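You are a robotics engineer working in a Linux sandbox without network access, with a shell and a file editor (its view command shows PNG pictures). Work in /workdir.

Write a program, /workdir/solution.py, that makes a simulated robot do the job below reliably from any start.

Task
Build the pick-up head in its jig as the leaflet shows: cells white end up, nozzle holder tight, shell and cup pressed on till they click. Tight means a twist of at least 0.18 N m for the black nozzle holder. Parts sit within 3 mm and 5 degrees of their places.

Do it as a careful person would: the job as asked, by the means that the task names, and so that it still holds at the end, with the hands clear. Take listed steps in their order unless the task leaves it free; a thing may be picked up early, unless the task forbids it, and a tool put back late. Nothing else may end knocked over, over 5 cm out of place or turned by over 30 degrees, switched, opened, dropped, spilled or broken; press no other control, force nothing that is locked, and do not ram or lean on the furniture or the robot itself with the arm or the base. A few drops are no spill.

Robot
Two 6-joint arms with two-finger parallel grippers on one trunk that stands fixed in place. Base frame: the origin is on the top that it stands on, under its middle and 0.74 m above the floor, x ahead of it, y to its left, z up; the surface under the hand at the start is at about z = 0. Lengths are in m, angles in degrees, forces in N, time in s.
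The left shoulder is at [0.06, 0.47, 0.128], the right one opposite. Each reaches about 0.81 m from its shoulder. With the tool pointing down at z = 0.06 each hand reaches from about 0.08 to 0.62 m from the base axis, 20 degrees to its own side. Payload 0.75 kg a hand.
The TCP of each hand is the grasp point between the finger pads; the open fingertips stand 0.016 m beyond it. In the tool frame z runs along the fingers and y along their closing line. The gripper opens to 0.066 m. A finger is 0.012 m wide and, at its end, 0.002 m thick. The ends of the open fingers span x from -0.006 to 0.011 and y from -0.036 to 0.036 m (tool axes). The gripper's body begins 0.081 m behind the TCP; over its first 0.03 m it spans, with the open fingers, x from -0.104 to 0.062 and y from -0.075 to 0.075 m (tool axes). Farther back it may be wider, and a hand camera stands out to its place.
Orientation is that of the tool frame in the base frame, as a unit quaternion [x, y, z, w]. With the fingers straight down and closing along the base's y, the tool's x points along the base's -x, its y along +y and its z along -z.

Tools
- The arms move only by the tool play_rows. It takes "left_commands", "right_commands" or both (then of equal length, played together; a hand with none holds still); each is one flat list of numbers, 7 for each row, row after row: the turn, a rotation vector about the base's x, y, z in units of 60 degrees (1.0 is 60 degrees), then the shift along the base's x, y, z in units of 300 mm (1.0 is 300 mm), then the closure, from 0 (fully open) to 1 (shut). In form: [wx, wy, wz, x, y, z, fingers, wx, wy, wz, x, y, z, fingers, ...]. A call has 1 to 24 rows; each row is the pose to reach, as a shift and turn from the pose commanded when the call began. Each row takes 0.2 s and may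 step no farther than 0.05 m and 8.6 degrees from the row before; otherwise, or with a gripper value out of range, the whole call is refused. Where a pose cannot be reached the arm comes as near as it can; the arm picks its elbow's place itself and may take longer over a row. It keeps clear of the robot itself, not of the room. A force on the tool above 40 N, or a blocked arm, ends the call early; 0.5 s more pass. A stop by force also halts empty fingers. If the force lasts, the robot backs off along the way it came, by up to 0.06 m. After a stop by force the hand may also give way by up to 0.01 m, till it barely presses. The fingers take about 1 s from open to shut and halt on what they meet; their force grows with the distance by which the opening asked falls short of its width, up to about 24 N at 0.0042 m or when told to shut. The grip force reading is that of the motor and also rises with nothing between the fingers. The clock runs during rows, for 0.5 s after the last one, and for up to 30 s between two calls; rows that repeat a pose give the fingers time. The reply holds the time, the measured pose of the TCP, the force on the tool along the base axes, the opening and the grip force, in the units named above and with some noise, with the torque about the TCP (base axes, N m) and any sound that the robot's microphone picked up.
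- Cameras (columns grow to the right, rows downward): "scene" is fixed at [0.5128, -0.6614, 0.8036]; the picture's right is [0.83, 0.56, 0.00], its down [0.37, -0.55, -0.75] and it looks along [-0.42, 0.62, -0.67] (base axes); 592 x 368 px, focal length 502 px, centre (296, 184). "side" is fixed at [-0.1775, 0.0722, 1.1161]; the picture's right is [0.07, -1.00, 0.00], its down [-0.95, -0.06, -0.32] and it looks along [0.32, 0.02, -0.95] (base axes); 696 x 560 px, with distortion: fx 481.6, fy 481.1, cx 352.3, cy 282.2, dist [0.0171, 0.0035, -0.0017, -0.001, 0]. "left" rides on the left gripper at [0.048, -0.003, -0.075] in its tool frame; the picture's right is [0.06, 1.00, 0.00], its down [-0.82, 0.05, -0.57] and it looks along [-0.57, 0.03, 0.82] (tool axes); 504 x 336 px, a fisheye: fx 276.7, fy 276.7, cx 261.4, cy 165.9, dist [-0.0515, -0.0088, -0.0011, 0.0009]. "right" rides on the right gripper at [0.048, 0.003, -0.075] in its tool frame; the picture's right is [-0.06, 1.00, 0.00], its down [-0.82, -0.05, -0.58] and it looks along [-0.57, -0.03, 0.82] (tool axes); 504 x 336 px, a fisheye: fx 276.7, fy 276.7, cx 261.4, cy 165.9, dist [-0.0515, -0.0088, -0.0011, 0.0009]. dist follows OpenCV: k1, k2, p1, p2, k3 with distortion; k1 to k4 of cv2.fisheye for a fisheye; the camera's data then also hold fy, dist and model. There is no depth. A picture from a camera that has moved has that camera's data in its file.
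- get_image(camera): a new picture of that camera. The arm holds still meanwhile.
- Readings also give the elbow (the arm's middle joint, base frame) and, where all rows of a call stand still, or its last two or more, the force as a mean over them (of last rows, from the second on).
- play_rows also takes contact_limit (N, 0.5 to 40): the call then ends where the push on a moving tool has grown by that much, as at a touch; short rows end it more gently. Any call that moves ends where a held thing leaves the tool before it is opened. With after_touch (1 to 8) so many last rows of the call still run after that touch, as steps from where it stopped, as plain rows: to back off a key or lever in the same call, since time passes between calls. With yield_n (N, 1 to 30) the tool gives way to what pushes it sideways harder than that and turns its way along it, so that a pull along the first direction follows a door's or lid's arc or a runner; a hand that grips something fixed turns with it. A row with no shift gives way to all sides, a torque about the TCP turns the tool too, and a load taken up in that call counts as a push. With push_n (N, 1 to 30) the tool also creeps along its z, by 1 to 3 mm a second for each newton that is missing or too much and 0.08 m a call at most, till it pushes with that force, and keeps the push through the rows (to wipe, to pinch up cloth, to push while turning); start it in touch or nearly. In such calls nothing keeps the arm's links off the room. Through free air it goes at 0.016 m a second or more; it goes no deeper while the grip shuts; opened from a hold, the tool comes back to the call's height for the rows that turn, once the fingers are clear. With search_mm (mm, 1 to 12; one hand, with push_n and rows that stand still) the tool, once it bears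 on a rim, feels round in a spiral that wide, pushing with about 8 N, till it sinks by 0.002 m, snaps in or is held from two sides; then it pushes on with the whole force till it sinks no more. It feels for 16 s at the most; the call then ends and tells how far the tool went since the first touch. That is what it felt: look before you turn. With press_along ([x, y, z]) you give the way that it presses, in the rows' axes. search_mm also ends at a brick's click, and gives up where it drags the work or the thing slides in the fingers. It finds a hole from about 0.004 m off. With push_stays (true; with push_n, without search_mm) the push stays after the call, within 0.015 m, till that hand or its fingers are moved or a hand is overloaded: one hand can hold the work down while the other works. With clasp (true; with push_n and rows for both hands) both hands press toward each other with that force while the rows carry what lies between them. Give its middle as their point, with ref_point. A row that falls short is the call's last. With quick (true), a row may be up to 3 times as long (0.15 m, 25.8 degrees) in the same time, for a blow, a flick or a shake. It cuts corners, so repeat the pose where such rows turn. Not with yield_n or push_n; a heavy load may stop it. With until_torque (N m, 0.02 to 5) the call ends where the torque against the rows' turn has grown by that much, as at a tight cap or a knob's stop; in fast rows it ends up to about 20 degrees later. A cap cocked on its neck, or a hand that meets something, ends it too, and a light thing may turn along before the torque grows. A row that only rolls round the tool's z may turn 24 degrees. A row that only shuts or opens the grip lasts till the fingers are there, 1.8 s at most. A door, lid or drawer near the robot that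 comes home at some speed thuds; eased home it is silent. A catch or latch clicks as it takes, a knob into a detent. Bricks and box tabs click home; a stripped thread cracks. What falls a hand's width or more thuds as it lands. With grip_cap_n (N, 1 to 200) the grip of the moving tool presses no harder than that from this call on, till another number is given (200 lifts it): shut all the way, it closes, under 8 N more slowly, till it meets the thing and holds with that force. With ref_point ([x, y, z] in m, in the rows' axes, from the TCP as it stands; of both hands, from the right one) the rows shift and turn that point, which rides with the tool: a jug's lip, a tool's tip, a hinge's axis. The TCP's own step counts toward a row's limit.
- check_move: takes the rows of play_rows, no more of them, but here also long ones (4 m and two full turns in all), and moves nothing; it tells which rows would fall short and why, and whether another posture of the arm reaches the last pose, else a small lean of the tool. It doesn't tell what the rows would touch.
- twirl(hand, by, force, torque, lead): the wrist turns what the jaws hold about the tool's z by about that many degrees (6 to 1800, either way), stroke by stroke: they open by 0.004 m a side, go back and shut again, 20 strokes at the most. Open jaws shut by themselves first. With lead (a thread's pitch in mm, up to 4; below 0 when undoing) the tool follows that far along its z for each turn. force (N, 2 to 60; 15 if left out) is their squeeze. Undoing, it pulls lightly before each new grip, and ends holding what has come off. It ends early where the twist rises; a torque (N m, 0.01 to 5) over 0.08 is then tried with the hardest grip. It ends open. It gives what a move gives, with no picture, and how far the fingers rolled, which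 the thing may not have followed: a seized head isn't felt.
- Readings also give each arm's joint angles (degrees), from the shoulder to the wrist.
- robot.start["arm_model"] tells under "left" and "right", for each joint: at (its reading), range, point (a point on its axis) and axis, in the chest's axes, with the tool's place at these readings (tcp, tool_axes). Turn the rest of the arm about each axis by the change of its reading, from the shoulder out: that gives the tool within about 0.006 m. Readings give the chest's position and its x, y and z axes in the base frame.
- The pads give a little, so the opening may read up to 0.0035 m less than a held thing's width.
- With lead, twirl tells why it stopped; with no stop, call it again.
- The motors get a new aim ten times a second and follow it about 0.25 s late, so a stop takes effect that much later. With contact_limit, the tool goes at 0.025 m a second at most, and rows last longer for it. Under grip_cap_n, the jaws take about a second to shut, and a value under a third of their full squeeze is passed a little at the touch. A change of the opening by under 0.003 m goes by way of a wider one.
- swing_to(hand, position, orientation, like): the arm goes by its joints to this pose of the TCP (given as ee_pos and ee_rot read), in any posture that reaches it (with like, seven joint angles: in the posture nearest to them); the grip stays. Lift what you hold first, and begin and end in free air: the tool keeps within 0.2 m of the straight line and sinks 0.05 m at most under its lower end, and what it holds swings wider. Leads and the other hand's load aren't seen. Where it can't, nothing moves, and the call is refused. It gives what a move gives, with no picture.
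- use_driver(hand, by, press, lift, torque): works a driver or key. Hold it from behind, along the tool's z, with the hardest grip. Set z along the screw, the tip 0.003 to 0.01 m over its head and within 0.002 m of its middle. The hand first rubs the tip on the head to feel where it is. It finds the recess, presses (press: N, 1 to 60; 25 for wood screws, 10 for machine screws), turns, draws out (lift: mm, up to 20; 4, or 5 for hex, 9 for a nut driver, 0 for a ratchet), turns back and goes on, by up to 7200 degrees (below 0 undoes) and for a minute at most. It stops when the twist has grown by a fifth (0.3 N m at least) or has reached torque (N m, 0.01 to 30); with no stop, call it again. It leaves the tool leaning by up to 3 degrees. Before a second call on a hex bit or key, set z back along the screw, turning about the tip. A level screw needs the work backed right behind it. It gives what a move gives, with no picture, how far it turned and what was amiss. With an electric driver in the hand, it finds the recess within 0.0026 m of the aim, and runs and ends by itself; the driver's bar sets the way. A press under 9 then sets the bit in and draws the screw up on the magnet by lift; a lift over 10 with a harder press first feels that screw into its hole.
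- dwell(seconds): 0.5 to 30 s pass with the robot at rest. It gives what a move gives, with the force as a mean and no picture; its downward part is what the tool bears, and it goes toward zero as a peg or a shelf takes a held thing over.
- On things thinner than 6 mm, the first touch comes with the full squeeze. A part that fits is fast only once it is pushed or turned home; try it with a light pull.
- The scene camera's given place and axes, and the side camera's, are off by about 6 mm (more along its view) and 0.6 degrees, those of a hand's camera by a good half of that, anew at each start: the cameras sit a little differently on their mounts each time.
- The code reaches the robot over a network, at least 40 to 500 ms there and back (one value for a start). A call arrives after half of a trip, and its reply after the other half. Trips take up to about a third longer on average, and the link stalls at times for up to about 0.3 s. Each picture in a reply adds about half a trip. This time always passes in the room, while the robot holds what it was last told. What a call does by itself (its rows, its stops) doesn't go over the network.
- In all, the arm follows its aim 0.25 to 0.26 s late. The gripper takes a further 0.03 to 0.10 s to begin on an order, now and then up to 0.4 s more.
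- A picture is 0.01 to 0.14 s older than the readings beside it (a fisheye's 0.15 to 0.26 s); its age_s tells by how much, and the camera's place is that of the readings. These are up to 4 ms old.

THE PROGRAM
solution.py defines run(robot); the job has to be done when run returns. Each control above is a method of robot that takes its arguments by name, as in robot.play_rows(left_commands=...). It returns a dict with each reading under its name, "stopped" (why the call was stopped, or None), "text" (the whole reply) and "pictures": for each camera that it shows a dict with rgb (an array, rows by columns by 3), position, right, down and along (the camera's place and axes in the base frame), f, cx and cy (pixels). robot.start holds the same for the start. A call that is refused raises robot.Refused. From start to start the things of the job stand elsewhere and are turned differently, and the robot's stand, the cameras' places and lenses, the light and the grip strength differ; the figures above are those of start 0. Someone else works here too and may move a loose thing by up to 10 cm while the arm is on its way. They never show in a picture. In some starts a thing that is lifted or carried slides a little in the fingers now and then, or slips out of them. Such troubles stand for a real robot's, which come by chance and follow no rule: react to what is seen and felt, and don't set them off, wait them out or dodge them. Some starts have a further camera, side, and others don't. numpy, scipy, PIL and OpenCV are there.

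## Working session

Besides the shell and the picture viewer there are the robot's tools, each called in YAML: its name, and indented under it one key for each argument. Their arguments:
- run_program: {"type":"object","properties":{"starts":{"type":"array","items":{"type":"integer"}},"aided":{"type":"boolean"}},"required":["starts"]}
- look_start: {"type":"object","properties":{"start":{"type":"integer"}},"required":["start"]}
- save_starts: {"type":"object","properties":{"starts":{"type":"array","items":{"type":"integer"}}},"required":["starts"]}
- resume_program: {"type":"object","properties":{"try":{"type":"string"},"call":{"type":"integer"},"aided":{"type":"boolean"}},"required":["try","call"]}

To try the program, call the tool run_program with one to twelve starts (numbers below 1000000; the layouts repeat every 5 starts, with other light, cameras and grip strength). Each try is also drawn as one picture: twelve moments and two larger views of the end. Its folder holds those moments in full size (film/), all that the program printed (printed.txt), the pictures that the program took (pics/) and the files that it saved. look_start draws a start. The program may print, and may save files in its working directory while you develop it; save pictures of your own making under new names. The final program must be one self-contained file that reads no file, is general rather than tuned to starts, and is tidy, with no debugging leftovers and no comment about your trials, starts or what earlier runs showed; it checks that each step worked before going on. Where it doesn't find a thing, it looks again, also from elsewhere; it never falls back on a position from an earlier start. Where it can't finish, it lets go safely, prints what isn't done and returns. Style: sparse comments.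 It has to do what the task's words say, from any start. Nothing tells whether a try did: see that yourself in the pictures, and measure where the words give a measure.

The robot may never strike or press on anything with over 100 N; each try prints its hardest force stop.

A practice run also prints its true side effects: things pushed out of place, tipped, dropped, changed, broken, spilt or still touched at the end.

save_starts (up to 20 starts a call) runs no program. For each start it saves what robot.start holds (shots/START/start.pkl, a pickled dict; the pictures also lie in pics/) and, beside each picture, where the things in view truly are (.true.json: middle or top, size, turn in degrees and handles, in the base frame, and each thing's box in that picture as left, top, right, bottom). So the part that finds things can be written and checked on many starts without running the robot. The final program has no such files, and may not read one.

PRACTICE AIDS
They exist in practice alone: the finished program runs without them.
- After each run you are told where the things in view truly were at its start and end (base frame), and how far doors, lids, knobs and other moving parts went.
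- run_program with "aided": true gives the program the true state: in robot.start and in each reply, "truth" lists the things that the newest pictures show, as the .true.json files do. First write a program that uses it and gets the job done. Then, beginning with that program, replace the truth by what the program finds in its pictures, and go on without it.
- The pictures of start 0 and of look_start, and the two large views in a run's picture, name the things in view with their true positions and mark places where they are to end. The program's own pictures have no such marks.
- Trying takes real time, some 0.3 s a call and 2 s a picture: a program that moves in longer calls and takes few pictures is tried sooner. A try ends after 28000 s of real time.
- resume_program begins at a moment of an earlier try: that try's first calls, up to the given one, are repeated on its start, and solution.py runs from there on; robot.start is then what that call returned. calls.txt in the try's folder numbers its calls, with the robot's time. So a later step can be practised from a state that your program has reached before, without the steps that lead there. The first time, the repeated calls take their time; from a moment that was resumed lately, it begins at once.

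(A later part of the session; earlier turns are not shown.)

```bash
cd /workdir && cat src/d_arm.py src/f_room.py
```

```text
DOWN = np.diag([-1.0, 1.0, -1.0])
JOINTS = [0, 1, 3, 4, 5, 6]
STIFFNESS = np.array([300, 300, 300, 40, 40, 40])
FULL_OPENING = 0.066
TIP = 0.0165
# The left finger's outline in tool axes, from its pad: outer edge, end, inner edge, then the linkage behind.
FINGER = np.array([[18.7, 21.6, -30], [9.7, 0.2, 16.8], [-0.4, -0.1, 16.1], [-21, 5.7, -40],
                   [-27, 7, -55], [-30, 60, -60], [24, 40, -52], [27, 25, -38]]) * MM


class Trouble(Exception):
    pass


class Arm:
    """Moves one arm by its joints, and keeps the model of where its hand truly is."""

    def __init__(self, robot, name):
        self.robot, self.name = robot, name
        model, chest = robot.start["arm_model"][name], np.array(robot.start["chest position"])
        self.points = np.array(model["point"])[JOINTS] + chest
        self.shoulder = self.points[1]
        self.side = np.sign(self.shoulder[1])
        # The right arm counts some joints the other way round.
        self.sense = np.array([self.side, 1, 1, self.side, 1, self.side])
        self.home = np.radians(model["at"])[JOINTS] * self.sense
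        self.limits = np.radians(model["range"])[JOINTS]
        self.axes = unit(np.array(model["axis"])[JOINTS]) * self.sense[:, None]
        self.tool = frame(model["tcp"] + chest, Rotation.from_matrix(np.array(model["tool_axes"]).T).as_matrix())
        self.offsets, self.shift, self.slack = np.zeros(6), np.zeros(3), np.zeros(6)
        self.closure, self.load, self.heard, self.bias, self.caution = 0.0, None, [], np.zeros(6), 0.0
        self.cast, self.elbow_room = np.zeros(3), 0.112
        self.read(robot.start)
        self.aim = self.forward(self.q)[0]
        camera = inv(self.aim) @ View(robot.start["pictures"][name]).pose
        self.mount = frame([0.048, -0.003 * self.side, -0.075], camera[:3, :3])
        # Rows count from the commanded pose, which this makes known.
        self.read(robot.swing_to(hand=name, position=robot.start[name + "_ee_pos"], orientation=robot.start[name + "_ee_rot"],
                                 like=robot.start[name + "_joint angles"]))

    def read(self, reply):
        self.reply = reply
        pose = frame(reply[self.name + "_ee_pos"], Rotation.from_quat(reply[self.name + "_ee_rot"]).as_matrix())
        self.q = self.inverse(pose, np.radians(reply[self.name + "_joint angles"])[JOINTS] * self.sense)[0]
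        self.opening = reply[self.name + "_opening"]
        self.force = np.array(reply[self.name + "_wrist_force"])

    def chain(self, q):
        """The tool's pose, and a point and a direction for the axis of each joint."""
        T, points, axes = np.eye(4), [], []
        for angle, point, axis in zip(q - self.home, self.points, self.axes):
            points.append(apply(T, point)), axes.append(T[:3, :3] @ axis)
            R = rot(axis * angle)
            T = T @ frame(point - R @ point, R)
        return T @ self.tool, np.array(points), np.array(axes)

    def forward(self, q):
        T, points, axes = self.chain(q)
        return T, np.vstack([np.cross(axes, T[:3, 3] - points).T, axes.T])

    def inverse(self, pose, q):
        for _ in range(30):
            T, J = self.forward(q)
            miss = gap(pose, T)
            if abs(miss).max() < 1e-6:
                break
            step = np.linalg.solve(J.T @ J + 1e-6 * np.eye(6), J.T @ miss)
            q = q + step * min(1, 0.5 / abs(step).max())
        return q, abs(miss).max() < 1e-4

    def true_pose(self, q):
        return nudged(self.forward(q + self.offsets)[0], self.slack + np.r_[self.shift, 0, 0, 0])

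    @property
    def pose(self):
        return self.true_pose(self.q)

    @property
    def clicked(self):
        return self.heard[-1:] in (["snap"], ["click"])

    def joints_for(self, pose, near=None):
        """The joint readings at which the hand truly has this pose; None if it is out of reach."""
        if near is None:
            away = pose[:3, 3] - self.shoulder
            swing = -np.arctan2(away[1], away[0])
            near = np.array([swing, 0.2, 1.8, 0, 1.2, wrap(swing + heading(pose) + np.pi)])
        q, found = self.inverse(nudged(pose, -self.slack - np.r_[self.shift, 0, 0, 0]), near + self.offsets)
        q = q - self.offsets
        inside = (q > self.limits[:, 0] + 3 * DEG).all() and (q < self.limits[:, 1] - 3 * DEG).all()
        return q if found and inside and q[2] > 22 * DEG else None

    def line(self, start, end, step):
        """Joint readings along a straight line between two sets of them."""
        a, b = self.forward(start)[0], self.forward(end)[0]
        count = int(max(np.linalg.norm(b[:3, 3] - a[:3, 3]) / step, abs(end - start)[[0, 3, 4, 5]].max() / (6 * DEG),
                        abs((end - start) @ [1, 0, 0, 0, 0, -1]) / (7 * DEG))) + 1
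        path = []
        for t in np.arange(1, count + 1) / count:
            q = start + t * (end - start)
            path.append(self.inverse(frame(a[:3, 3] + t * (b - a)[:3, 3], self.forward(q)[0][:3, :3]), q)[0])
        return path

    def call(self, tool, **arguments):
        try:
            reply = getattr(self.robot, tool)(**arguments)
        except self.robot.Refused as refusal:
            raise Trouble(f"the robot refused ({refusal})")
        self.heard += re.findall("snap|click|pop|crack", " ".join(s for s in reply["text"].splitlines() if s.startswith("heard")))
        return reply

    def play(self, aims, **options):
        """Sends poses, as the readings would give them, for the motors to aim at."""
        rows = [np.r_[d[3:] / (60 * DEG), d[:3] / 0.3, self.closure] for d in (gap(T, self.aim) for T in aims)]
        self.read(self.call("play_rows", **{self.name + "_commands": np.ravel(rows).tolist()}, **options))
        self.aim = aims[-1]
        if self.reply["stopped"]:
            self.aim = self.resting_aim()
        elif "short by" in self.reply["text"]:
            self.fall_short()
        return not self.reply["stopped"]

    def resting_aim(self):
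        return self.forward(self.q + self.lead(self.q))[0]

    def fall_short(self):
        self.aim, self.caution = self.resting_aim(), self.caution + 0.003
        raise Trouble(f"the {self.name} arm fell short")

    def move(self, aims):
        if not self.play(aims + aims[-1:]):
            raise Trouble(f"the {self.name} arm was stopped ({self.reply['stopped']})")
        # Small shortfalls are not reported, but they add up and show in the wrist.
        if abs(self.inverse(self.aim, self.q)[0] - self.q)[4] > 3 * DEG:
            self.fall_short()

    def dwell(self):
        self.read(self.call("dwell", seconds=1))

    def lead(self, q, way=0):
        """How far the aims must lie from these joint readings to make up for weight, and for friction in a move."""
        reach = np.linalg.norm((self.forward(q)[0][:3, 3] - self.shoulder)[:2])
        sag = np.array([0, 0.1 + 1.7 * reach, 0.52, 0, 0, 0])
        friction = np.array([0.13, 1.7 * reach, 0.4 + 0.4 * reach, 0.07, 0.22, 0.1])
        return (way * friction - sag) * DEG - self.bias

    def follow(self, path, trust=0.0):
        """Goes through these joint readings. In free air, the share `trust` of the miss at the end is learnt."""
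        aim, last, way, aims = self.inverse(self.aim, self.q)[0], self.q, np.zeros(6), [self.aim]
        for q in path:
            moving = abs(q - last) > 0.1 * DEG
            way, last = np.where(moving, np.sign(q - last), way), np.where(moving, q, last)
            aim = np.where(way != 0, q + self.lead(q, way), aim)
            before = aims[-1]
            d = gap(self.forward(aim)[0], before)
            parts = int(max(np.linalg.norm(d[:3]) / 0.048, np.linalg.norm(d[3:]) / (8.4 * DEG))) + 1
            aims += [nudged(before, d * k / parts) for k in range(1, parts + 1)]
        for k in range(1, len(aims), 20):
            self.move(aims[k:k + 20])
        self.bias = self.bias + trust * (self.q - path[-1]).clip(-DEG, DEG)

    def reach(self, pose, near):
        q = self.joints_for(pose, near)
        if q is None:
            raise Trouble(f"the {self.name} arm cannot reach {pose[:3, 3].round(3)}")
        return q

    def glide(self, pose, step=0.03):
        self.follow(self.line(self.q, self.reach(pose, self.q), step))

    def shove(self, d):
        """Nudges the aim. Small steps one way are followed far better than a move there and back."""
        count = int(np.clip(np.linalg.norm(d[:3]) / 0.005 + 1, 2, 20))
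        self.move([nudged(self.aim, d * k / count) for k in range(1, count + 1)])

    def sink(self, pose, tolerance=MM):
        """Comes down on a pose through free air, in steps that each take up a part of the miss."""
        for _ in range(14):
            miss = gap(pose, self.pose)
            if self.force[2] > 8:
                break
            say('  sink', -miss / U6, self.force)
            if miss[2] > -0.8 * tolerance and np.hypot(*miss[:2]) < tolerance:
                return True
            step = 0.6 * miss
            step[2] = min(0.65 * miss[2] + 0.8 * max(np.hypot(*miss[:2]) - tolerance, 0), -0.3 * MM)
            self.shove(step)
        return False

    def lean_on(self, point, force):
        """Makes the soft joints press straight down on a point with about this much more force."""
        T, J = self.forward(self.q + self.offsets)
        q = self.inverse(self.aim, self.q)[0] - force * (lever(point - T[:3, 3]) @ J)[2] / STIFFNESS
        self.play([self.forward(q)[0]] * 2)

    def feel(self, width, force):
        """Lets the robot feel round for the hole under what the hand holds, and push it in."""
        self.play([self.aim] * 2, push_n=force, search_mm=width / MM, press_along=[0, 0, -1])
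        say('  feel', tail(self.reply))
        self.aim = self.resting_aim()

    def relax(self):
        """Sets the aim so that the arm hardly presses, and does not creep upward."""
        self.play([raised(self.resting_aim(), -MM)] * 2)

    def roll(self, angle, step=8 * DEG, **options):
        """Turns the hand about its own axis. False if that is stopped."""
        pieces = int(abs(angle) / (20 * step)) + 1
        count = int(abs(angle) / pieces / step) + 1
        turns = [standing(0, 0, angle / pieces * k / count) for k in range(1, count + 1)]
        return all(self.play([self.aim @ turn for turn in turns], **options) for _ in range(pieces))

    def twist(self, count=3):
        """The mean torque against a roll that does up a screw."""
        readings = []
        for _ in range(count):
            self.play([self.aim])
            readings.append(-np.dot(self.reply[self.name + "_wrist_torque"], self.forward(self.q)[0][:3, 2]))
        return np.mean(readings)

    def grip(self, opening, force=200):
        self.closure = float(np.clip(1 - opening / FULL_OPENING, 0, 1))
        self.play([self.aim] * 3, grip_cap_n=force)

    def picture(self):
        view = View(self.call("get_image", camera=self.name)["pictures"][self.name])
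        view.arm, view.q, view.opening = self, self.q, self.opening
        return view

    def fingers(self, opening):
        return [(FINGER + [0, opening / 2, 0]) * [1, s, 1] for s in (-1, 1)]

    def mask_fingers(self, view):
        mask = np.zeros_like(view.clear)
        for corners in self.fingers(view.opening):
            X = np.linspace(corners, np.roll(corners, -1, 0), 6).transpose(1, 0, 2).reshape(-1, 3)
            cv2.fillPoly(mask, [view.pixels(apply(inv(self.mount), X)).round().astype(np.int32)], 1)
        mask[300:] = mask[170:, :100] = mask[170:, 420:] = 1
        view.clear[cv2.dilate(mask, np.ones((7, 7))) > 0] = 0

    def find_cast(self, views):
        """Finds the camera's colour cast from the strip of table between the arms."""
        spots = np.stack(np.meshgrid(np.arange(-0.02, 0.16, 0.005), np.arange(0.05, 0.33, 0.005) * self.side, [0.0]), -1)
        tones = []
        for view in views:
            self.mask_fingers(view)
            uv = view.project(spots)
            tones.append(view.sample(view.tones, uv)[view.sees(uv)])
        self.cast = np.median(np.vstack(tones), 0) - PLAIN_TABLE

    def calibrate(self, views):
        """Finds how the camera sits on the hand from where the fingers' edges show."""
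        spans = [(0, np.linspace(0.3, 0.95, 14)), (1, np.linspace(0.2, 0.8, 6)), (2, np.linspace(0.04, 0.7, 16))]
        X, t = (np.vstack(part) for part in zip(*[
            (c[i] + (c[i + 1] - c[i]) * along[:, None], np.tile(unit(c[i + 1] - c[i]) * s, (len(along), 1)))
            for s, c in zip((-1, 1), self.fingers(views[0].opening)) for i, along in spans]))
        shades, lens = [view.smooth.mean(-1) for view in views], views[0]
        lens.pose = self.mount
        # The fingers are what stays dark in every view.
        lightest, shifts = np.log(np.max(shades, 0) + 10), np.mgrid[-16:17, -16:17, -16:17].reshape(3, -1).T * MM
        uv, n = lens.project(X - shifts[:, None]), lens.normals(X, t)[1]
        rise = (lens.sample(lightest, uv + 3 * n) - lens.sample(lightest, uv - 3 * n)).clip(-0.5, 0.7)
        d = np.r_[shifts[rise.mean(1).argmax()], 0, 0, 0]
        prior = np.diag(np.r_[4 * MM, 4 * MM, 6 * MM, np.full(3, 0.4 * DEG)] ** -2.0) * 4
        for width in (6, 4, 3, 2, 2):
            lens.pose = nudged(self.mount, d)
            uv, n = lens.normals(X, t)
            s, J = np.arange(-width - 1, width + 1.01, 0.25), -lens.slopes(X, n, lens.pose[:3, 3])
            A, b = prior, -prior @ d
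            for shade in shades:
                line = lens.sample(shade, uv[:, None] + s[:, None] * n[:, None])
                rise = (line[:, 4:] - line[:, :-4]) * (line[:, :-4] < 110)
                weight = (rise - 0.7 * rise.max(1, keepdims=True)).clip(0) * (abs(s[2:-2] - s[2:-2][rise.argmax(1), None]) < 1.3)
                miss = weight @ s[2:-2] / (weight.sum(1) + 1e-9)
                weight = (rise.max(1) > 8) / (1 + (miss / (width / 4)) ** 2) * 2 / width
                A, b = A + J.T @ (J * weight[:, None]), b + J.T @ (weight * miss)
            d = d + np.linalg.solve(A, b)
        say('calibrate', d / U6, np.median(abs(miss)), (abs(miss) < 0.7).mean())
        self.mount = nudged(self.mount, d)


# Balls (x, y, z, radius) for the hand behind its fingers, the robot's leaning mast and the arms' feet.
HAND = np.array([[-85, 0, -105, 26], [-50, 0, -100, 24], [48, 0, -85, 15], [0, 0, -110, 36],
                 [0, 58, -97, 20], [0, -58, -97, 20], [0, 0, -160, 28], [0, 0, -210, 30]]) * MM
TRUNK = np.array([[0, 0, 0.012, 0.046], [0, 0, 0.05, 0.034]]
                 + [[0.02 - 0.32 * z, 0, z, 0.018] for z in np.arange(0.06, 0.5, 0.015)]
                 + [[x, y, z, r] for y in (-0.47, 0.47) for x, z, r in
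                    ((0.06, 0.03, 0.065), (0.06, 0.12, 0.05), (0.06, 0.19, 0.03), (-0.07, 0.02, 0.05))])
# Going by its readings, the robot keeps these balls (four on each finger, then the hand's)
# off its mast and off these drums (x, y, half length, radius, top).
GUARDED = np.array([[4, 0, 12, 11], [3, 3, -8, 17], [0, 5, -30, 24], [1, 7, -54, 33],
                    [-3, 53, -91, 30], [-94, 8, -114, 23], [-55, 1, -118, 22], [54, 5, -84, 11]]) * MM
MAST = np.array([[17, 0, 54], [-142, 0, 500]]) * MM
DRUMS = np.array([[50, 470, 0, 105, 85], [78, 470, 0, 99, 81], [-53, 470, 46, 60, 94], [0, 0, 0, 48, 54]]) * MM
SHOULDER_X = 0.06
LEAFLET_WIDTH = 0.42
JIG_TO_WALL = 0.575


def hand_balls(pose, opening):
    z = np.array([16, 8, 0, -8, -16, -30, -45, -65])
    back, front = np.interp(z, [-40, 16], [-21, -2]), np.interp(z, [-40, 16], [21, 10])
    thick = np.interp(z, [-45, 16], [30, 2])
    fingers = [np.c_[x * MM, s * (y * MM + opening / 2), z * MM, 0 * z]
               for x in (back, (back + front) / 2, front) for y in (0 * z, thick) for s in (-1, 1)]
    balls = np.vstack(fingers + [HAND])
    return apply(pose, balls[:, :3]), balls[:, 3]


def leave(arm, q, opening):
    """How far the arm is from where the robot refuses to go."""
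    tool, joints, _ = arm.chain(q)
    balls = GUARDED + np.outer(np.arange(len(GUARDED)) < 4, [0, opening / 2, 0, 0])
    forearm = np.linspace(joints[2], apply(tool, -0.214 * UP), 12)
    X = np.vstack([apply(tool, balls[:, :3]), apply(tool, balls[:, :3] * [1, -1, 1]), forearm]) * [1, arm.side, 1]
    x, y, z = X.T[..., None]
    side = np.hypot((abs(x - DRUMS[:, 0]) - DRUMS[:, 2]).clip(0), y - DRUMS[:, 1]) - DRUMS[:, 3]
    drums = np.hypot(side.clip(0), (z - DRUMS[:, 4]).clip(0)) + np.maximum(side, z - DRUMS[:, 4]).clip(None, 0)
    mast = np.linalg.norm(np.cross(X - MAST[0], unit(MAST[1] - MAST[0])), axis=1) - 0.017
    return (np.c_[drums, mast].min(1) - np.r_[balls[:, 3], balls[:, 3], np.full(9, 0.053), 0.045, 0.033, 0.033]).min()


class Room:
    """What the hands must keep clear of: the robot's trunk and the leaflets, which lean before or behind it."""

    def __init__(self):
        self.rows = np.arange(-0.34, 0.345, 0.005)
        self.side, self.foot = 0, np.full(len(self.rows), 0.28)

    def sheets(self, views, bodies, side):
        """Straight sheets on one side of the robot, each with how much of what looks like paper it covers."""
        columns = np.arange(0.09, 0.4, 0.005)
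        spots = np.stack(np.meshgrid(SHOULDER_X + side * columns, self.rows, [0.0]), -1)[:, :, 0]
        seen = [(view.sees(view.project(spots)) & ~hidden(view.pose[:3, 3], spots, bodies))
                / np.linalg.norm(spots - view.pose[:3, 3], axis=-1) ** 4 for view in views]
        votes = sum(s * contrast(view.sample(view.tones, view.project(spots)), WHITE, TABLE) for s, view in zip(seen, views))
        behind = np.cumsum((votes / (sum(seen) + 20))[:, ::-1], 1)[:, ::-1]
        for middle in self.rows[::2]:
            rows = np.flatnonzero(abs(self.rows - middle) < LEAFLET_WIDTH / 2)
            for slant in np.arange(-0.25, 0.26, 0.05):
                feet = columns[:, None] + slant * (self.rows[rows] - middle)
                scores = behind[rows, np.searchsorted(columns, feet).clip(0, len(columns) - 1)].sum(1)
                yield scores.max(), side, columns[scores.argmax()], middle, slant

    def find_leaflet(self, views, bodies):
        score, self.side, foot, middle, slant = max(max(self.sheets(views, bodies, side)) for side in (1, -1))
        say('leaflet', score, self.side, foot, middle, slant)
        beyond = (abs(self.rows - middle) - LEAFLET_WIDTH / 2 - 0.02).clip(0)
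        self.foot = np.minimum(foot - 0.015 + slant * (self.rows - middle) + 3 * beyond, 0.28)

    def behind(self, X):
        """How far points lie behind the leaflet's face."""
        out = X[..., 0] - SHOULDER_X
        return ((self.side * out if self.side else abs(out)) - np.interp(X[..., 1], self.rows, self.foot) - 0.52 * X[..., 2]) * 0.89

    def crowding(self, arm, q, opening, bodies=()):
        """Zero for a hand with room all round, about one where it comes close to touching something."""
        pose = arm.true_pose(q)
        X, r = hand_balls(pose, opening)
        trunk = (np.linalg.norm(X[:, None] - TRUNK[:, :3], axis=-1) - TRUNK[:, 3] - r[:, None]).min()
        leaflet = -(self.behind(X) + r).max()
        wanted = 0.007 + r * 0.4
        lacks = [(0.03 - trunk) / 0.015, (0.015 - leaflet) / 0.015, (0.4 * r - X[:, 2] + r).max() / 0.004,
                 (0.015 + arm.caution - leave(arm, q, opening)) / 0.008]
        lacks += [((wanted - b.distance(X) + r) / wanted).max() for b in bodies if np.linalg.norm(b.middle - pose[:3, 3]) < 0.17 + b.radius]
        return (np.clip(lacks, 0, None) ** 2).sum()


def hidden(eye, spots, bodies):
    """Which spots lie behind one of the bodies."""
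    to = (spots - eye).reshape(-1, 3)
    depth = np.min([s.cast(apply(inv(b.pose), eye), unit(to) @ b.pose[:3, :3])[0] for b in bodies for s in b.solids]
                   + [np.full(len(to), np.inf)], 0)
    return (depth < np.linalg.norm(to, axis=1)).reshape(spots.shape[:-1])


def elbow_out(arm, q):
    """How far the upper arm sticks out sideways beyond the room that it has."""
    return (0.025 - 0.3 * np.sin(q[1])) * np.sin(q[0]) * arm.side + 0.045 * abs(np.cos(q[0])) - arm.elbow_room


def swung(pose, point, turn):
    return frame(point, rot(turn)) @ frame(-point) @ pose


def raised(pose, height):
    return frame(UP * height) @ pose


def pointing_down(point, yaw):
    return frame(point, rot(UP * yaw) @ DOWN)


def eased(arm, pose, near=None):
    """Joint readings for a pose, with the hand leaning as far as it takes to reach it or to keep the elbow in."""
    axis = unit(np.cross(UP, pose[:3, 3] - arm.shoulder)) * (-1 if arm.joints_for(pose, near) is None else 1)
    for lean in np.arange(0, 50, 2) * DEG:
        q = arm.joints_for(swung(pose, pose[:3, 3], axis * lean), near)
        if q is not None and elbow_out(arm, q) < 0:
            return q
```

```bash
cd /workdir && cat x_drop.py; cat show.sh; ./show.sh 048_start26 | tail -60 | cut -c1-220
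```

```text
DROPS = {}
_carry = Job.carry
def carry(self, arm, part, goal):
    k = self.parts.index(part)
    if k in PLAN and k not in DROPS:
        DROPS[k] = 1
        rng = np.random.default_rng(SEED + k)
        end = eased(arm, raised(goal() @ inv(part.place), 0.01))
        across = self.route(arm, end)
        path = arm.line(arm.q, across[0], 0.015) + across[1:]
        n = int(rng.integers(1, len(path) + 1))
        arm.follow(path[:n])
        w = arm.opening
        say('DROP', part.kind, n, len(path), (arm.pose @ part.place)[:3, 3] / MM)
        arm.grip(w + 0.005); arm.grip(0); arm.dwell()
        arm.picture(); say('  lies', truth(part.kind.split()[-1]))
        raise Trouble('staged')
    return _carry(self, arm, part, goal)
Job.carry = carry
_run = run
def run(robot):
    global PLAN, SEED
    SEED = int(robot.start['pictures']['scene']['rgb'].sum() % 100000)
    PLAN = PLANS[SEED % len(PLANS)]
    tap = Tap(robot)
    try:
        _run(tap)
        for a in ('left', 'right'): tap.get_image(camera=a)
    finally: pickle.dump((robot.start, LOG), open('log.pkl', 'wb'))
PLANS = [(0, 4, 7), (1, 5, 6), (2, 5, 7), (3, 4, 6)]
#!/bin/bash
grep -v "sink\|look" runs/$1/say.txt | cut -c1-170 | sed 's/None |//g; s/  */ /g; s/\(\.[0-9][0-9]\)[0-9]\{4,\}/\1/g' | awk '/ step| roll/{l=$0;n++;next}{if(n){print l, "("n")"; n=0}; print}'
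 route 1 [0.3] 7
 step [ 0.22 0.35 -0.29] [ 0.9 -1.8 6.9]  (6)
pick filter left 3.68 lean 90.0 yaw 359.52
 route 5 [np.float64(3.56), np.float64(1.01), np.float64(0.57), np.float64(0.57), np.float64(1.01)] 50
 route 1 [0.3] 21
 route 1 [0.3] 3
 held 0.0126 31.9 [21.65 0. 12.04] [-57.3 -0. ]
insert filter inf
set down filter 8.49 [138. 150. 7.] 1.11e-16
 route 1 [0.3] 11
 step [ 0.08 -0.34 0.29] [-0.9 -1.4 4.3]  (5)
pick filter left 3.16 lean 90.0 yaw 359.99
 route 1 [0.3] 5
 route 1 [0.3] 3
 held 0.0126 32.1 [21.88 -0. 11.44] [-57.3 0. ]
insert filter 292.87
set down filter 8.45 [138. 150. 7.] 1.11e-16
 route 1 [0.3] 2
 step [-0.5 -0.51 -1.67] [ 0.6 -0.3 6.8]  (6)
pick filter left 3.16 lean 90.0 yaw 359.67
 route 1 [0.3] 3
 route 1 [0.3] 3
 held 0.0126 32.2 [20.88 -0. 11.49] [-57.3 0. ]
insert filter 295.99
set down filter 8.45 [138. 150. 7.] 1.11e-16
 route 1 [0.3] 2
 step [-0.33 -0.05 -1.73] [-0.8 1.6 7.6]  (6)
pick filter left 3.17 lean 90.0 yaw 0.03
 route 1 [0.3] 3
 route 1 [0.3] 3
 held 0.0126 32.1 [21.26 -0. 11.36] [-57.3 0. ]
insert filter 49.2
set down filter 8.44 [138. 150. 7.] 1.11e-16
 route 1 [0.3] 2
 step [-0.85 -1.05 -1.54] [-0.8 0.6 7.9]  (6)
pick filter left 3.17 lean 90.0 yaw 359.88
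 route 1 [0.3] 3
 route 1 [0.3] 3
 held 0.0126 31.5 [21.93 0. 11.55] [-57.3 -0. ]
insert filter 295.45
set down filter 8.44 [138. 150. 7.] 1.11e-16
 route 1 [0.3] 2
 step [-0.27 -0.56 -1.99] [-1.1 3.6 8. ]  (6)
pick filter left 3.18 lean 90.0 yaw 359.74
 route 1 [0.3] 3
 route 1 [0.3] 3
 held 0.0126 32.4 [21.52 -0. 11.39] [-57.3 0. ]
insert filter 296.62
set down filter 8.44 [138. 150. 7.] 1.11e-16
 route 1 [0.3] 2
 step [-0.21 -0.25 -1.42] [-0.3 2.3 7.1]  (6)
pick filter left 3.19 lean 90.0 yaw 359.98
 route 1 [0.3] 3
 route 1 [0.3] 3
 held 0.0126 31.8 [21.76 -0. 11.62] [-57.3 0. ]
insert filter 264.16
set down filter 8.44 [138. 150. 7.] 1.11e-16
 route 1 [0.3] 2
 step [-0.63 0.37 -1.76] [-0.7 0.9 6.2]  (6)
 route 1 [0.3] 16
```

```bash
cd /workdir && ./show.sh 048_start26 | grep -n "DROP\|lies\|pick\|insert\|set down\|TROUBLE\|held\|enter" | cut -c1-200 | tail -50 | head -24; cat runs/048_start26/printed.txt | tail -20; ls runs/048_start26
```

```text
81:TROUBLE staged call 229
84: enter shell 0.67 0.88 [295.49 211.21 35.58] [-0.01 -0. 1. ]
85:pick shell left 3.87 lean 27.99 yaw 281.24
88: held 0.0449 32.2 [23.63 -0. 39.86] [-26.76 0. ]
89:insert shell 1.91
96:pick filter left 0.92 lean 0.0 yaw 256.96
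99: held 0.0126 31.9 [ 3.56 -0. 28.63] [0.28 0. ]
100:insert filter 0.19
102:DROP filter 11 11 [ 92.01 40.47 115.42]
103: lies [([0.205, -0.022, 0.007], 90)]
104:TROUBLE staged call 305
115: enter filter 0.93 0.8125 [208.08 -22.79 7.07] [ 0.74 -0.67 -0.07]
116:pick filter left 13.96 lean 130.0 yaw 310.03
119: enter filter 0.49 0.26 [-136. 107. 7.] [-0. -1. 0.]
122: enter rack 0.62 0.79 [ 62.34 250.65 6.5 ] [-0. -0. 1.]
124: enter filter 0.46 0.42 [-142. 359. 7.] [-0.34 0.94 0. ]
126: enter rack 0.59 1.0 [ 62.73 255.14 6.5 ] [-0. -0. 1.]
127: enter filter 0.92 0.625 [207.05 -21.77 7.25] [ 0.76 -0.65 -0.01]
128:pick filter right 13.75 lean 130.0 yaw 319.48
132: held 0.0124 31.1 [17.5 0. 4.21] [-44. -0.]
133:insert filter inf
134:set down filter 9.88 [ 78. -120. 7.] 1.11e-16
137:pick filter left 3.68 lean 90.0 yaw 359.52
141: held 0.0126 31.9 [21.65 0. 12.04] [-57.3 -0. ]
Fitting the shell: staged.
Fitting the filter: staged.
Gave up: the filter could not be fitted. Not fitted: filter, seal ring, nozzle holder, cup.
calls.txt
film
film.png
i034.jpg
i077.jpg
i120.jpg
i181.jpg
i204.jpg
i284.jpg
i313.jpg
i315.jpg
i317.jpg
log.pkl
o011.jpg
o012.jpg
o013.jpg
o014.jpg
o015.jpg
o016.jpg
o017.jpg
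o018.jpg
o019.jpg
o020.jpg
o021.jpg
o022.jpg
o023.jpg
o024.jpg
o025.jpg
o026.jpg
o027.jpg
o028.jpg
o029.jpg
o030.jpg
o031.jpg
o032.jpg
o033.jpg
o034.jpg
o035.jpg
o036.jpg
o037.jpg
o038.jpg
o039.jpg
o040.jpg
o041.jpg
o042.jpg
o043.jpg
o044.jpg
o045.jpg
o046.jpg
o048.jpg
o049.jpg
o050.jpg
o051.jpg
o052.jpg
o053.jpg
o054.jpg
o055.jpg
o056.jpg
o057.jpg
o058.jpg
o059.jpg
o060.jpg
o061.jpg
o062.jpg
o063.jpg
o065.jpg
o066.jpg
o067.jpg
o068.jpg
o069.jpg
o070.jpg
o071.jpg
o072.jpg
o073.jpg
o074.jpg
o075.jpg
o076.jpg
o077.jpg
o078.jpg
o079.jpg
o080.jpg
o081.jpg
o082.jpg
o083.jpg
o084.jpg
o085.jpg
o086.jpg
o087.jpg
o088.jpg
o089.jpg
o090.jpg
o091.jpg
o092.jpg
o093.jpg
o094.jpg
o095.jpg
o096.jpg
o097.jpg
o098.jpg
o099.jpg
o100.jpg
o101.jpg
o102.jpg
o103.jpg
o104.jpg
o105.jpg
o106.jpg
o107.jpg
o108.jpg
o109.jpg
o110.jpg
o111.jpg
o112.jpg
o113.jpg
o114.jpg
o115.jpg
o116.jpg
o117.jpg
o118.jpg
o119.jpg
o120.jpg
o121.jpg
o122.jpg
o123.jpg
o124.jpg
o125.jpg
o126.jpg
o127.jpg
o128.jpg
o129.jpg
o130.jpg
o131.jpg
o132.jpg
o133.jpg
o134.jpg
o135.jpg
o136.jpg
o137.jpg
o138.jpg
o139.jpg
o140.jpg
o141.jpg
o142.jpg
o143.jpg
o144.jpg
o145.jpg
o146.jpg
o147.jpg
pics
printed.txt
say.txt
solution.py
state_0.pkl
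state_1.pkl
state_2.pkl
state_3.pkl
state_4.pkl
```

```bash
cd /workdir && for s in 31 32 34; do echo == $s; ./show.sh 048_start$s | grep  "DROP\|lies\|pick\|insert\|set down\|TROUBLE\|held\|MISSED" | cut -c1-160 | tail -42; done
```

```text
== 31
 held 0.0147 33.0 [11.6 0. 18.75] [-42.7 -0. ]
insert cup 0.57
pick cup left 1.76 lean 90.0 yaw 243.44
pick cup left 60.38 lean 130.0 yaw 160.24
 MISSED [-0.42 -0.68 2.86 0.52 -0.2 -0.24] 0.034 [ 2.7 5.7 11.4]
pick cup left 58.46 lean 130.0 yaw 19.50
 MISSED [ 0.8 -0.32 2.49 -0.08 0.11 0.49] 0.034 [-0.7 1.4 12.1]
pick cup left 42.6 lean 130.0 yaw 170.54
 held 0.0147 33.2 [10.56 0. 9.81] [-43.96 -0. ]
insert cup inf
set down cup 8.53 [ 39. -90. 7.55] 1.11e-16
pick cup right 6.94 lean 50.0 yaw 344.39
pick cup right 1.32 lean 54.99 yaw 2.46
 held 0.0147 33.0 [13.37 -0. 15.13] [-46.81 0. ]
insert cup 0.67
pick cup left 16.66 lean 130.0 yaw 140.29
pick cup left 9.12 lean 130.0 yaw 149.12
pick cup left 10.31 lean 130.0 yaw 140.47
pick cup left 4.24 lean 65.0 yaw 104.69
 MISSED [-0.03 -2.2 9.21 -0.14 -1.61 -0.29] 0.0344 [-1.7 1.2 11.8]
pick cup left 4.77 lean 90.0 yaw 290.13
 MISSED [ 0.41 1.25 6.95 0.14 -0. 0.27] 0.0342 [ 0.1 2.4 10.1]
pick cup left 4.39 lean 50.0 yaw 279.30
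TROUBLE the cup could not be picked up call 1351
pick cup left 6.78 lean 90.0 yaw 293.70
 MISSED [-0.23 -1.41 16.2 -1.55 1.01 0.75] 0.0336 [ 0.8 6.7 18.7]
pick cup left 7.76 lean 90.0 yaw 287.25
 MISSED [-0.04 -1.19 10.69 -0.52 -0.14 0.23] 0.034 [ 0.7 3.9 20.8]
pick cup left 9.47 lean 50.0 yaw 107.11
pick cup left 4.94 lean 50.0 yaw 289.44
 MISSED [ 0.7 -0.5 9.55 -0.41 -1.48 -0.67] 0.0338 [1.2 1.7 9.2]
pick cup left 5.04 lean 54.99 yaw 118.16
pick cup left 5.1 lean 90.0 yaw 110.26
 MISSED [ 0.2 -0.22 8.98 -0.15 -0.83 0.09] 0.0342 [-0.7 0.4 13.4]
TROUBLE the cup could not be picked up call 1436
pick cup left 13.13 lean 130.0 yaw 354.61
pick cup left 7.58 lean 130.0 yaw 219.24
TROUBLE the left arm fell short call 1450
pick cup left 7.55 lean 130.0 yaw 219.24
TROUBLE the left arm fell short call 1457
pick cup left 7.96 lean 130.0 yaw 219.24
TROUBLE the left arm fell short call 1464
== 32
pick seal ring right 1.54 lean 0.0 yaw 349.73
 MISSED [-0.39 0.38 2.73 0.28 0.07 0.16] 0.0098 [-0.2 -1.8 8.2]
pick seal ring left 2.48 lean 0.0 yaw 318.16
 MISSED [ 0.26 -1.15 1.53 -0.38 0.28 0.11] 0.0104 [ 0.6 -7.1 8.8]
TROUBLE the seal ring could not be picked up call 477
pick seal ring left 2.04 lean 0.0 yaw 279.59
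 MISSED [ 0.27 -1.13 1.39 -0.26 -0.06 0.35] 0.0095 [ 0.7 -8. 8.1]
pick seal ring right 3.87 lean 0.0 yaw 89.93
 MISSED [ 0.38 0.18 1.92 0.06 0.02 -0.53] 0.0109 [ 0.1 -2.7 8.5]
pick seal ring left 3.07 lean 0.0 yaw 118.97
 held 0.0056 32.9 [ 4.91 15.2 18.42] [-0.07 -0. ]
insert seal ring 0.1
pick nozzle holder left 0.0 lean 0.0 yaw 269.68
 held 0.0308 33.3 [-1.01 0. 20.63] [ 0.04 -0. ]
insert nozzle holder 0.0
pick cup right 0.99 lean 11.99 yaw 110.45
 held 0.0146 32.7 [ 7.77 -0. 19.14] [-11.94 0. ]
insert cup 0.32
DROP cup 11 17 [142.67 -73.15 89.33]
 lies [([-0.028, -0.086, 0.008], 90)]
TROUBLE staged call 930
pick cup right 7.6 lean 90.0 yaw 356.69
pick cup right 8.09 lean 90.0 yaw 356.22
 MISSED [-0.41 0.46 4.92 0.09 -0.05 0.07] 0.0333 [ 0.2 0.2 10.2]
pick cup right 2.03 lean 48.0 yaw 164.20
TROUBLE the right arm finds no way call 964
pick cup right 2.03 lean 48.0 yaw 164.20
TROUBLE the right arm finds no way call 970
pick cup right 2.03 lean 48.0 yaw 164.20
TROUBLE the right arm finds no way call 976
pick cup right 2.03 lean 48.0 yaw 164.20
TROUBLE the right arm finds no way call 982
pick cup right 2.03 lean 48.0 yaw 164.20
TROUBLE the right arm finds no way call 988
pick cup right 2.03 lean 48.0 yaw 164.20
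TROUBLE the right arm finds no way call 994
pick cup right 2.03 lean 48.0 yaw 164.20
TROUBLE the right arm finds no way call 1000
pick cup right 2.02 lean 48.0 yaw 164.20
TROUBLE the right arm finds no way call 1006
pick cup right 2.02 lean 48.0 yaw 164.20
TROUBLE the right arm finds no way call 1012
== 34
 held 0.013 32.6 [ 1.92 0. 42.62] [ 0.09 -0. ]
insert cell 0.02
pick cell right 0.66 lean 11.99 yaw 100.17
 held 0.0131 33.2 [11.2 0. 41.76] [-11.55 -0. ]
insert cell 0.12
pick pump right 1.06 lean 0.0 yaw 30.19
 held 0.0145 33.1 [ 2.23 0. 45.52] [-0.09 -0. ]
insert pump 1.62
pick shell right 0.53 lean 6.00 yaw 96.28
 held 0.0448 33.0 [ 6.9 -0. 45.27] [-6. 0.]
insert shell 0.0
DROP shell 6 9 [ 7.66 -222.47 90.56]
 lies [([0.068, -0.335, 0.029], 91)]
TROUBLE staged call 202
pick shell right 0.91 lean 6.00 yaw 179.38
pick shell right 0.32 lean 0.0 yaw 179.21
pick shell right 0.48 lean 0.0 yaw 180.38
pick shell right 1.23 lean 11.99 yaw 179.37
pick shell right 2.75 lean 27.99 yaw 358.20
pick shell right 0.9 lean 0.0 yaw 179.88
TROUBLE the shell could not be picked up call 238
pick shell right 588.21 lean 48.0 yaw 208.66
pick shell right 56.08 lean 90.0 yaw 354.90
pick shell right 0.56 lean 0.0 yaw 180.11
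pick shell right 0.62 lean 0.0 yaw 179.47
pick shell right 0.74 lean 0.0 yaw 179.60
pick shell right 0.41 lean 0.0 yaw 179.48
TROUBLE the shell could not be picked up call 296
pick shell right 1.64 lean 11.99 yaw 180.04
pick shell right 27.4 lean 50.0 yaw 172.45
pick shell right 14.94 lean 50.0 yaw 139.82
pick shell right 784.6 lean 130.0 yaw 129.53
pick shell right 18.35 lean 54.99 yaw 351.17
pick shell right 0.53 lean 0.0 yaw 179.66
TROUBLE the shell could not be picked up call 365
pick shell right 0.39 lean 6.00 yaw 89.11
TROUBLE the shell is out of reach call 415
TROUBLE the shell is out of reach call 421
TROUBLE the shell is out of reach call 427
TROUBLE the shell is out of reach call 433
TROUBLE the shell is out of reach call 439
TROUBLE the shell is out of reach call 445
```

```bash
cd /workdir && ./show.sh 048_start31 | grep -v route | awk '/DROP cup/{f=1} f' | cut -c1-160 | head -75; cat t6.py; cat src/b_shapes.py | sed -n 55,111p
```

```text
DROP cup 4 13 [ 111.05 -147.98 80.15]
 lies [([0.14, -0.143, 0.009], 180)]
TROUBLE staged call 952
 enter cup 0.92 0.89 [ 141.42 -143.91 10.05] [ 0.01 0.02 -1. ]
pick cup right 47.08 lean 130.0 yaw 79.43
 MISSED [ 0.15 -0.22 2.68 -0.03 0.03 0.01] 0.034 [-2.3 -7.2 8.7]
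 enter cup 0.95 0.92 [ 141.7 -143.43 10.43] [-0. -0.01 -1. ]
pick cup right 56.38 lean 130.0 yaw 240.21
 MISSED [-1.39 1.83 2.83 0.28 -0.16 0.29] 0.034 [-0.7 -2.8 14.5]
 enter cup 0.95 0.9 [ 141.62 -143.17 10.79] [-0. 0.02 -1. ]
pick cup right 50.15 lean 130.0 yaw 80.33
 held 0.0147 32.7 [ 9.81 -0. 10.32] [-43.65 0. ]
insert cup inf
set down cup 8.73 [ 39. -90. 7.55] 1.11e-16
 step [-0.3 0.12 0.43] [-0.7 -2.8 5.5]  (6)
pick cup right 5.67 lean 65.0 yaw 171.27
 MISSED [-1.11 0.28 4.75 0.12 0.03 0.13] 0.0338 [-2.8 -3. 9.7]
 enter cup 0.57 0.79 [ 27.73 -90.75 7.82] [-1. -0.02 0.04]
pick cup right 5.12 lean 90.0 yaw 180.92
 MISSED [-0.49 -0.83 2.34 -0.25 -0.33 0.3 ] 0.0349 [ 0.9 -9.7 11.1]
 enter cup 0.68 0.64 [ 27.04 -90.63 7.09] [ 0.99 -0.11 0.05]
pick cup right 0.9 lean 48.0 yaw 354.94
 held 0.0147 33.0 [11.6 0. 18.75] [-42.7 -0. ]
insert cup 0.57
 step [-0.27 -0.06 0.73] [-1. -0.2 5.2]  (6)
 press [ 3.24 -3.97 20.17] [0.4 0.3 8.7] 
 press [ 3.24 -4.17 19.75] [-0.8 -1.9 11.4] 
 press [ 3.52 -4.18 19.74] [-0.4 -0.4 14.3] 
 press [ 3.96 -4.65 19.8 ] [ 0.8 -0.3 17.4] 
 merits [0. 0.]
 result False [([0.099, 0.131, 0.009], 180)]
 merits [0. 0.]
 result False [([0.099, 0.131, 0.009], 180)]
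 merits [0. 0.]
 merits [0. 0. 0. 0. 0. 0. 0. 0.]
 result False [([0.099, 0.131, 0.009], 180)]
 enter cup 0.95 0.9 [101.47 132.53 8.02] [-0.43 -0.87 0.24]
pick cup left 1.76 lean 90.0 yaw 243.44
 enter cup 0.92 0.97 [100.78 131.51 10.43] [-0.01 -0. -1. ]
pick cup left 60.38 lean 130.0 yaw 160.24
 MISSED [-0.42 -0.68 2.86 0.52 -0.2 -0.24] 0.034 [ 2.7 5.7 11.4]
 enter cup 0.91 0.95 [ 99.72 130.85 10.78] [ 0.01 -0.01 -1. ]
pick cup left 58.46 lean 130.0 yaw 19.50
 MISSED [ 0.8 -0.32 2.49 -0.08 0.11 0.49] 0.034 [-0.7 1.4 12.1]
 enter cup 0.94 1.0 [100.6 130.89 11.28] [-0.02 -0. -1. ]
pick cup left 42.6 lean 130.0 yaw 170.54
 held 0.0147 33.2 [10.56 0. 9.81] [-43.96 -0. ]
insert cup inf
set down cup 8.53 [ 39. -90. 7.55] 1.11e-16
 step [ 0.37 -0.37 0.36] [ 2.2 -7.6 6.3]  (6)
pick cup right 6.94 lean 50.0 yaw 344.39
 enter cup 0.60 None [ 38. -94. 7.55] [-1. 0. 0.]
 enter cup 0.52 None [ 35. -94. 9.] [ 0. 0. -1.]
 enter cup 0.96 0.96 [ 28.68 -91.03 7.26] [1. 0.04 0. ]
pick cup right 1.32 lean 54.99 yaw 2.46
 held 0.0147 33.0 [13.37 -0. 15.13] [-46.81 0. ]
insert cup 0.67
 step [-0.4 0.48 1.07] [2.7 5.7 6.3]  (6)
 press [ 2.77 -0.16 18.53] [ 2.4 5.2 10.7] 
 press [ 2.9 0.03 18.44] [ 2.1 3.4 13.6] 
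 press [ 3.11 0.13 18.34] [ 1.4 1.8 16. ] 
 merits [0. 0.]
 result False [([0.025, 0.147, 0.008], 90)]
 merits [0. 0.]
 result False [([0.025, 0.147, 0.008], 90)]
 merits [0. 0.]
 merits [0. 0. 0. 0. 0. 0. 0. 0.]
 result False [([0.025, 0.147, 0.008], 90)]
 enter cup 0.94 1.0 [ 26.09 146.36 8.85] [-0.07 0.05 -1. ]
pick cup left 16.66 lean 130.0 yaw 140.29
pick cup left 9.12 lean 130.0 yaw 149.12
pick cup left 10.31 lean 130.0 yaw 140.47
 enter cup 0.62 0.71 [ 26.14 147.01 9.21] [-0.33 0.94 -0.02]
pick cup left 4.24 lean 65.0 yaw 104.69
 MISSED [-0.03 -2.2 9.21 -0.14 -1.61 -0.29] 0.0344 [-1.7 1.2 11.8]
import solution as S, base64, sys, numpy as np
from solution import *
def load(f):
    S.STATE=base64.b64encode(open(f,'rb').read()); return restore(None)
if __name__=='__main__':
  for f in sys.argv[1:]:
    job=load(f); print(job.room.foot)
    for b in job.map.known: print(b.kind,b.pose[:3,3]/MM,round(heading(b.pose)/DEG))
        near = np.flatnonzero(to @ to - (rays @ to) ** 2 < self.reach ** 2 * 1.05)
        if len(near):
            rate = rays[near] @ self.normals.T
            t = (self.limits - self.normals @ eye) / np.where(abs(rate) < 1e-9, 1e-9, rate)
            enter, leave = np.where(rate < -1e-9, t, -np.inf), np.where(rate < -1e-9, np.inf, t).min(1)
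            first = enter.max(1)
            inside = [np.hypot(*(eye + rays[near] * t[:, None])[:, :2].T) < self.bore for t in (first, leave.clip(-9, 9))]
            depth[near] = np.where((first < leave) & (first > 0) & ~(inside[0] & inside[1]), first, np.inf)
            on_end[near] = enter.argmax(1) >= len(self.normals) - 2
        return depth, on_end

    def edges(self, eye, step):
        """Points and tangents along the rims and along the outline seen from the eye."""
        signs = np.array([[1, 1], [-1, 1], [-1, -1], [1, -1]])
        spine, normal = [], []
        arcs = int(self.radius(self.middle[2]) * np.pi / 2 / step + 0.7)
        for k in range(4):
            a, b = signs[k - 1] * self.half, signs[k] * self.half
            count = int(np.linalg.norm(b - a) / step)
            spine += [a + (b - a) * ((np.arange(count) + 0.5) / max(count, 1))[:, None], np.tile(b, (arcs, 1))]
            normal += [np.full(count, k), k + (np.arange(arcs) + 0.5) / max(arcs, 1)]
        spine, a = np.vstack(spine) + self.at, np.concatenate(normal) * np.pi / 2
        n = np.c_[np.cos(a), np.sin(a)]
        rims = [(self.radius(z), z) for z in self.rims] + [(self.bore, z) for z in self.rims if self.bore]
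        points = [np.c_[spine + n * r, np.full(len(n), z)] for r, z in rims]
        tangents = [np.c_[-n[:, 1], n[:, 0], 0 * a]] * len(rims)
        count = int((self.z1 - self.z0) / step)
        if count:
            a = (np.arange(180) + 0.5) * 2 * DEG
            n = np.c_[np.cos(a), np.sin(a)]
            spine = self.at + np.sign(n) * self.half
            facing = ((eye[:2] - spine) * n).sum(1) > self.radius(eye[2])
            z = self.z0 + (self.z1 - self.z0) * (np.arange(count) + 0.5) / count
            for i in np.flatnonzero(facing != np.roll(facing, 1)):
                points.append(np.c_[spine[i] + n[i] * self.radius(z)[:, None], z])
                tangents.append(np.tile(unit(np.r_[n[i] * self.slope, 1]), (count, 1)))
        return np.vstack(points), np.vstack(tangents)


SHAPES = {
    "jig": [Solid("steel", 0, 8, 0, half=(49.6, 59.6), sunk=True)]
    + [Solid("blue", 8, 16.2, 0, half=(4.85, 17.9), at=(s * 28.45, 0)) for s in (-1, 1)]
    + [Solid("blue", 8, 16.2, 0, half=(17.9, 4.85), at=(0, s * 28.45)) for s in (-1, 1)],
    "end plate": [Solid("grey", 0, 13, 4.5, half=(18.5, 18.5), sunk=True), Solid("grey", 13, 19.2, 0, half=(20.2, 20.2), sunk=True),
                  Solid("hole", 19.2, 19.25, 7.26, at=(9.6, 9.5)), Solid("hole", 19.2, 19.25, 7.26, at=(9.6, -9.5)),
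                  Solid("hole", 19.2, 19.25, 8.0, at=(-9.4, 0))],
    "rack": [Solid("blue", 0, 13, 0, half=(90, 19.9))],
    "rest": [Solid("blue", 0, 4, 27), Solid("blue", 4, 12, 14), Solid("blue", 12, 16, 9)],
    "cell": [Solid("purple", 0, 39.5, 7.1), Solid("white", 39.5, 49.2, 7.1),
             Solid("violet", 49.2, 49.25, 4.0), Solid("white", 49.25, 50.5, 2.8, sunk=True)],
    "pump": [Solid("mirror", 0, 26.6, 7.7), Solid("black", 26.6, 46, 7.7), Solid("black", 46, 52, 2.5)],
    "shell": [Solid("white", 0, 56.1, 4.5, half=(18.4, 18.4)), Solid("white", 56.1, 70, 12.3), Solid("bore", 70, 70.05, 7.2)],
    "filter": [Solid("yellow", 0, 24, 7)],
    "seal ring": [Solid("green", 0, 5, 17.8, bore=12.8)],
    "nozzle holder": [Solid("black", 0, 22, 16.2), Solid("black", 22, 44.2, 8.6, 7.2), Solid("brass", 44.2, 51, 3.3)],
    "cup": [Solid("red", 0, 9.2, 7.55), Solid("red", 9.2, 18, 7.55, 8.85)],
}
```

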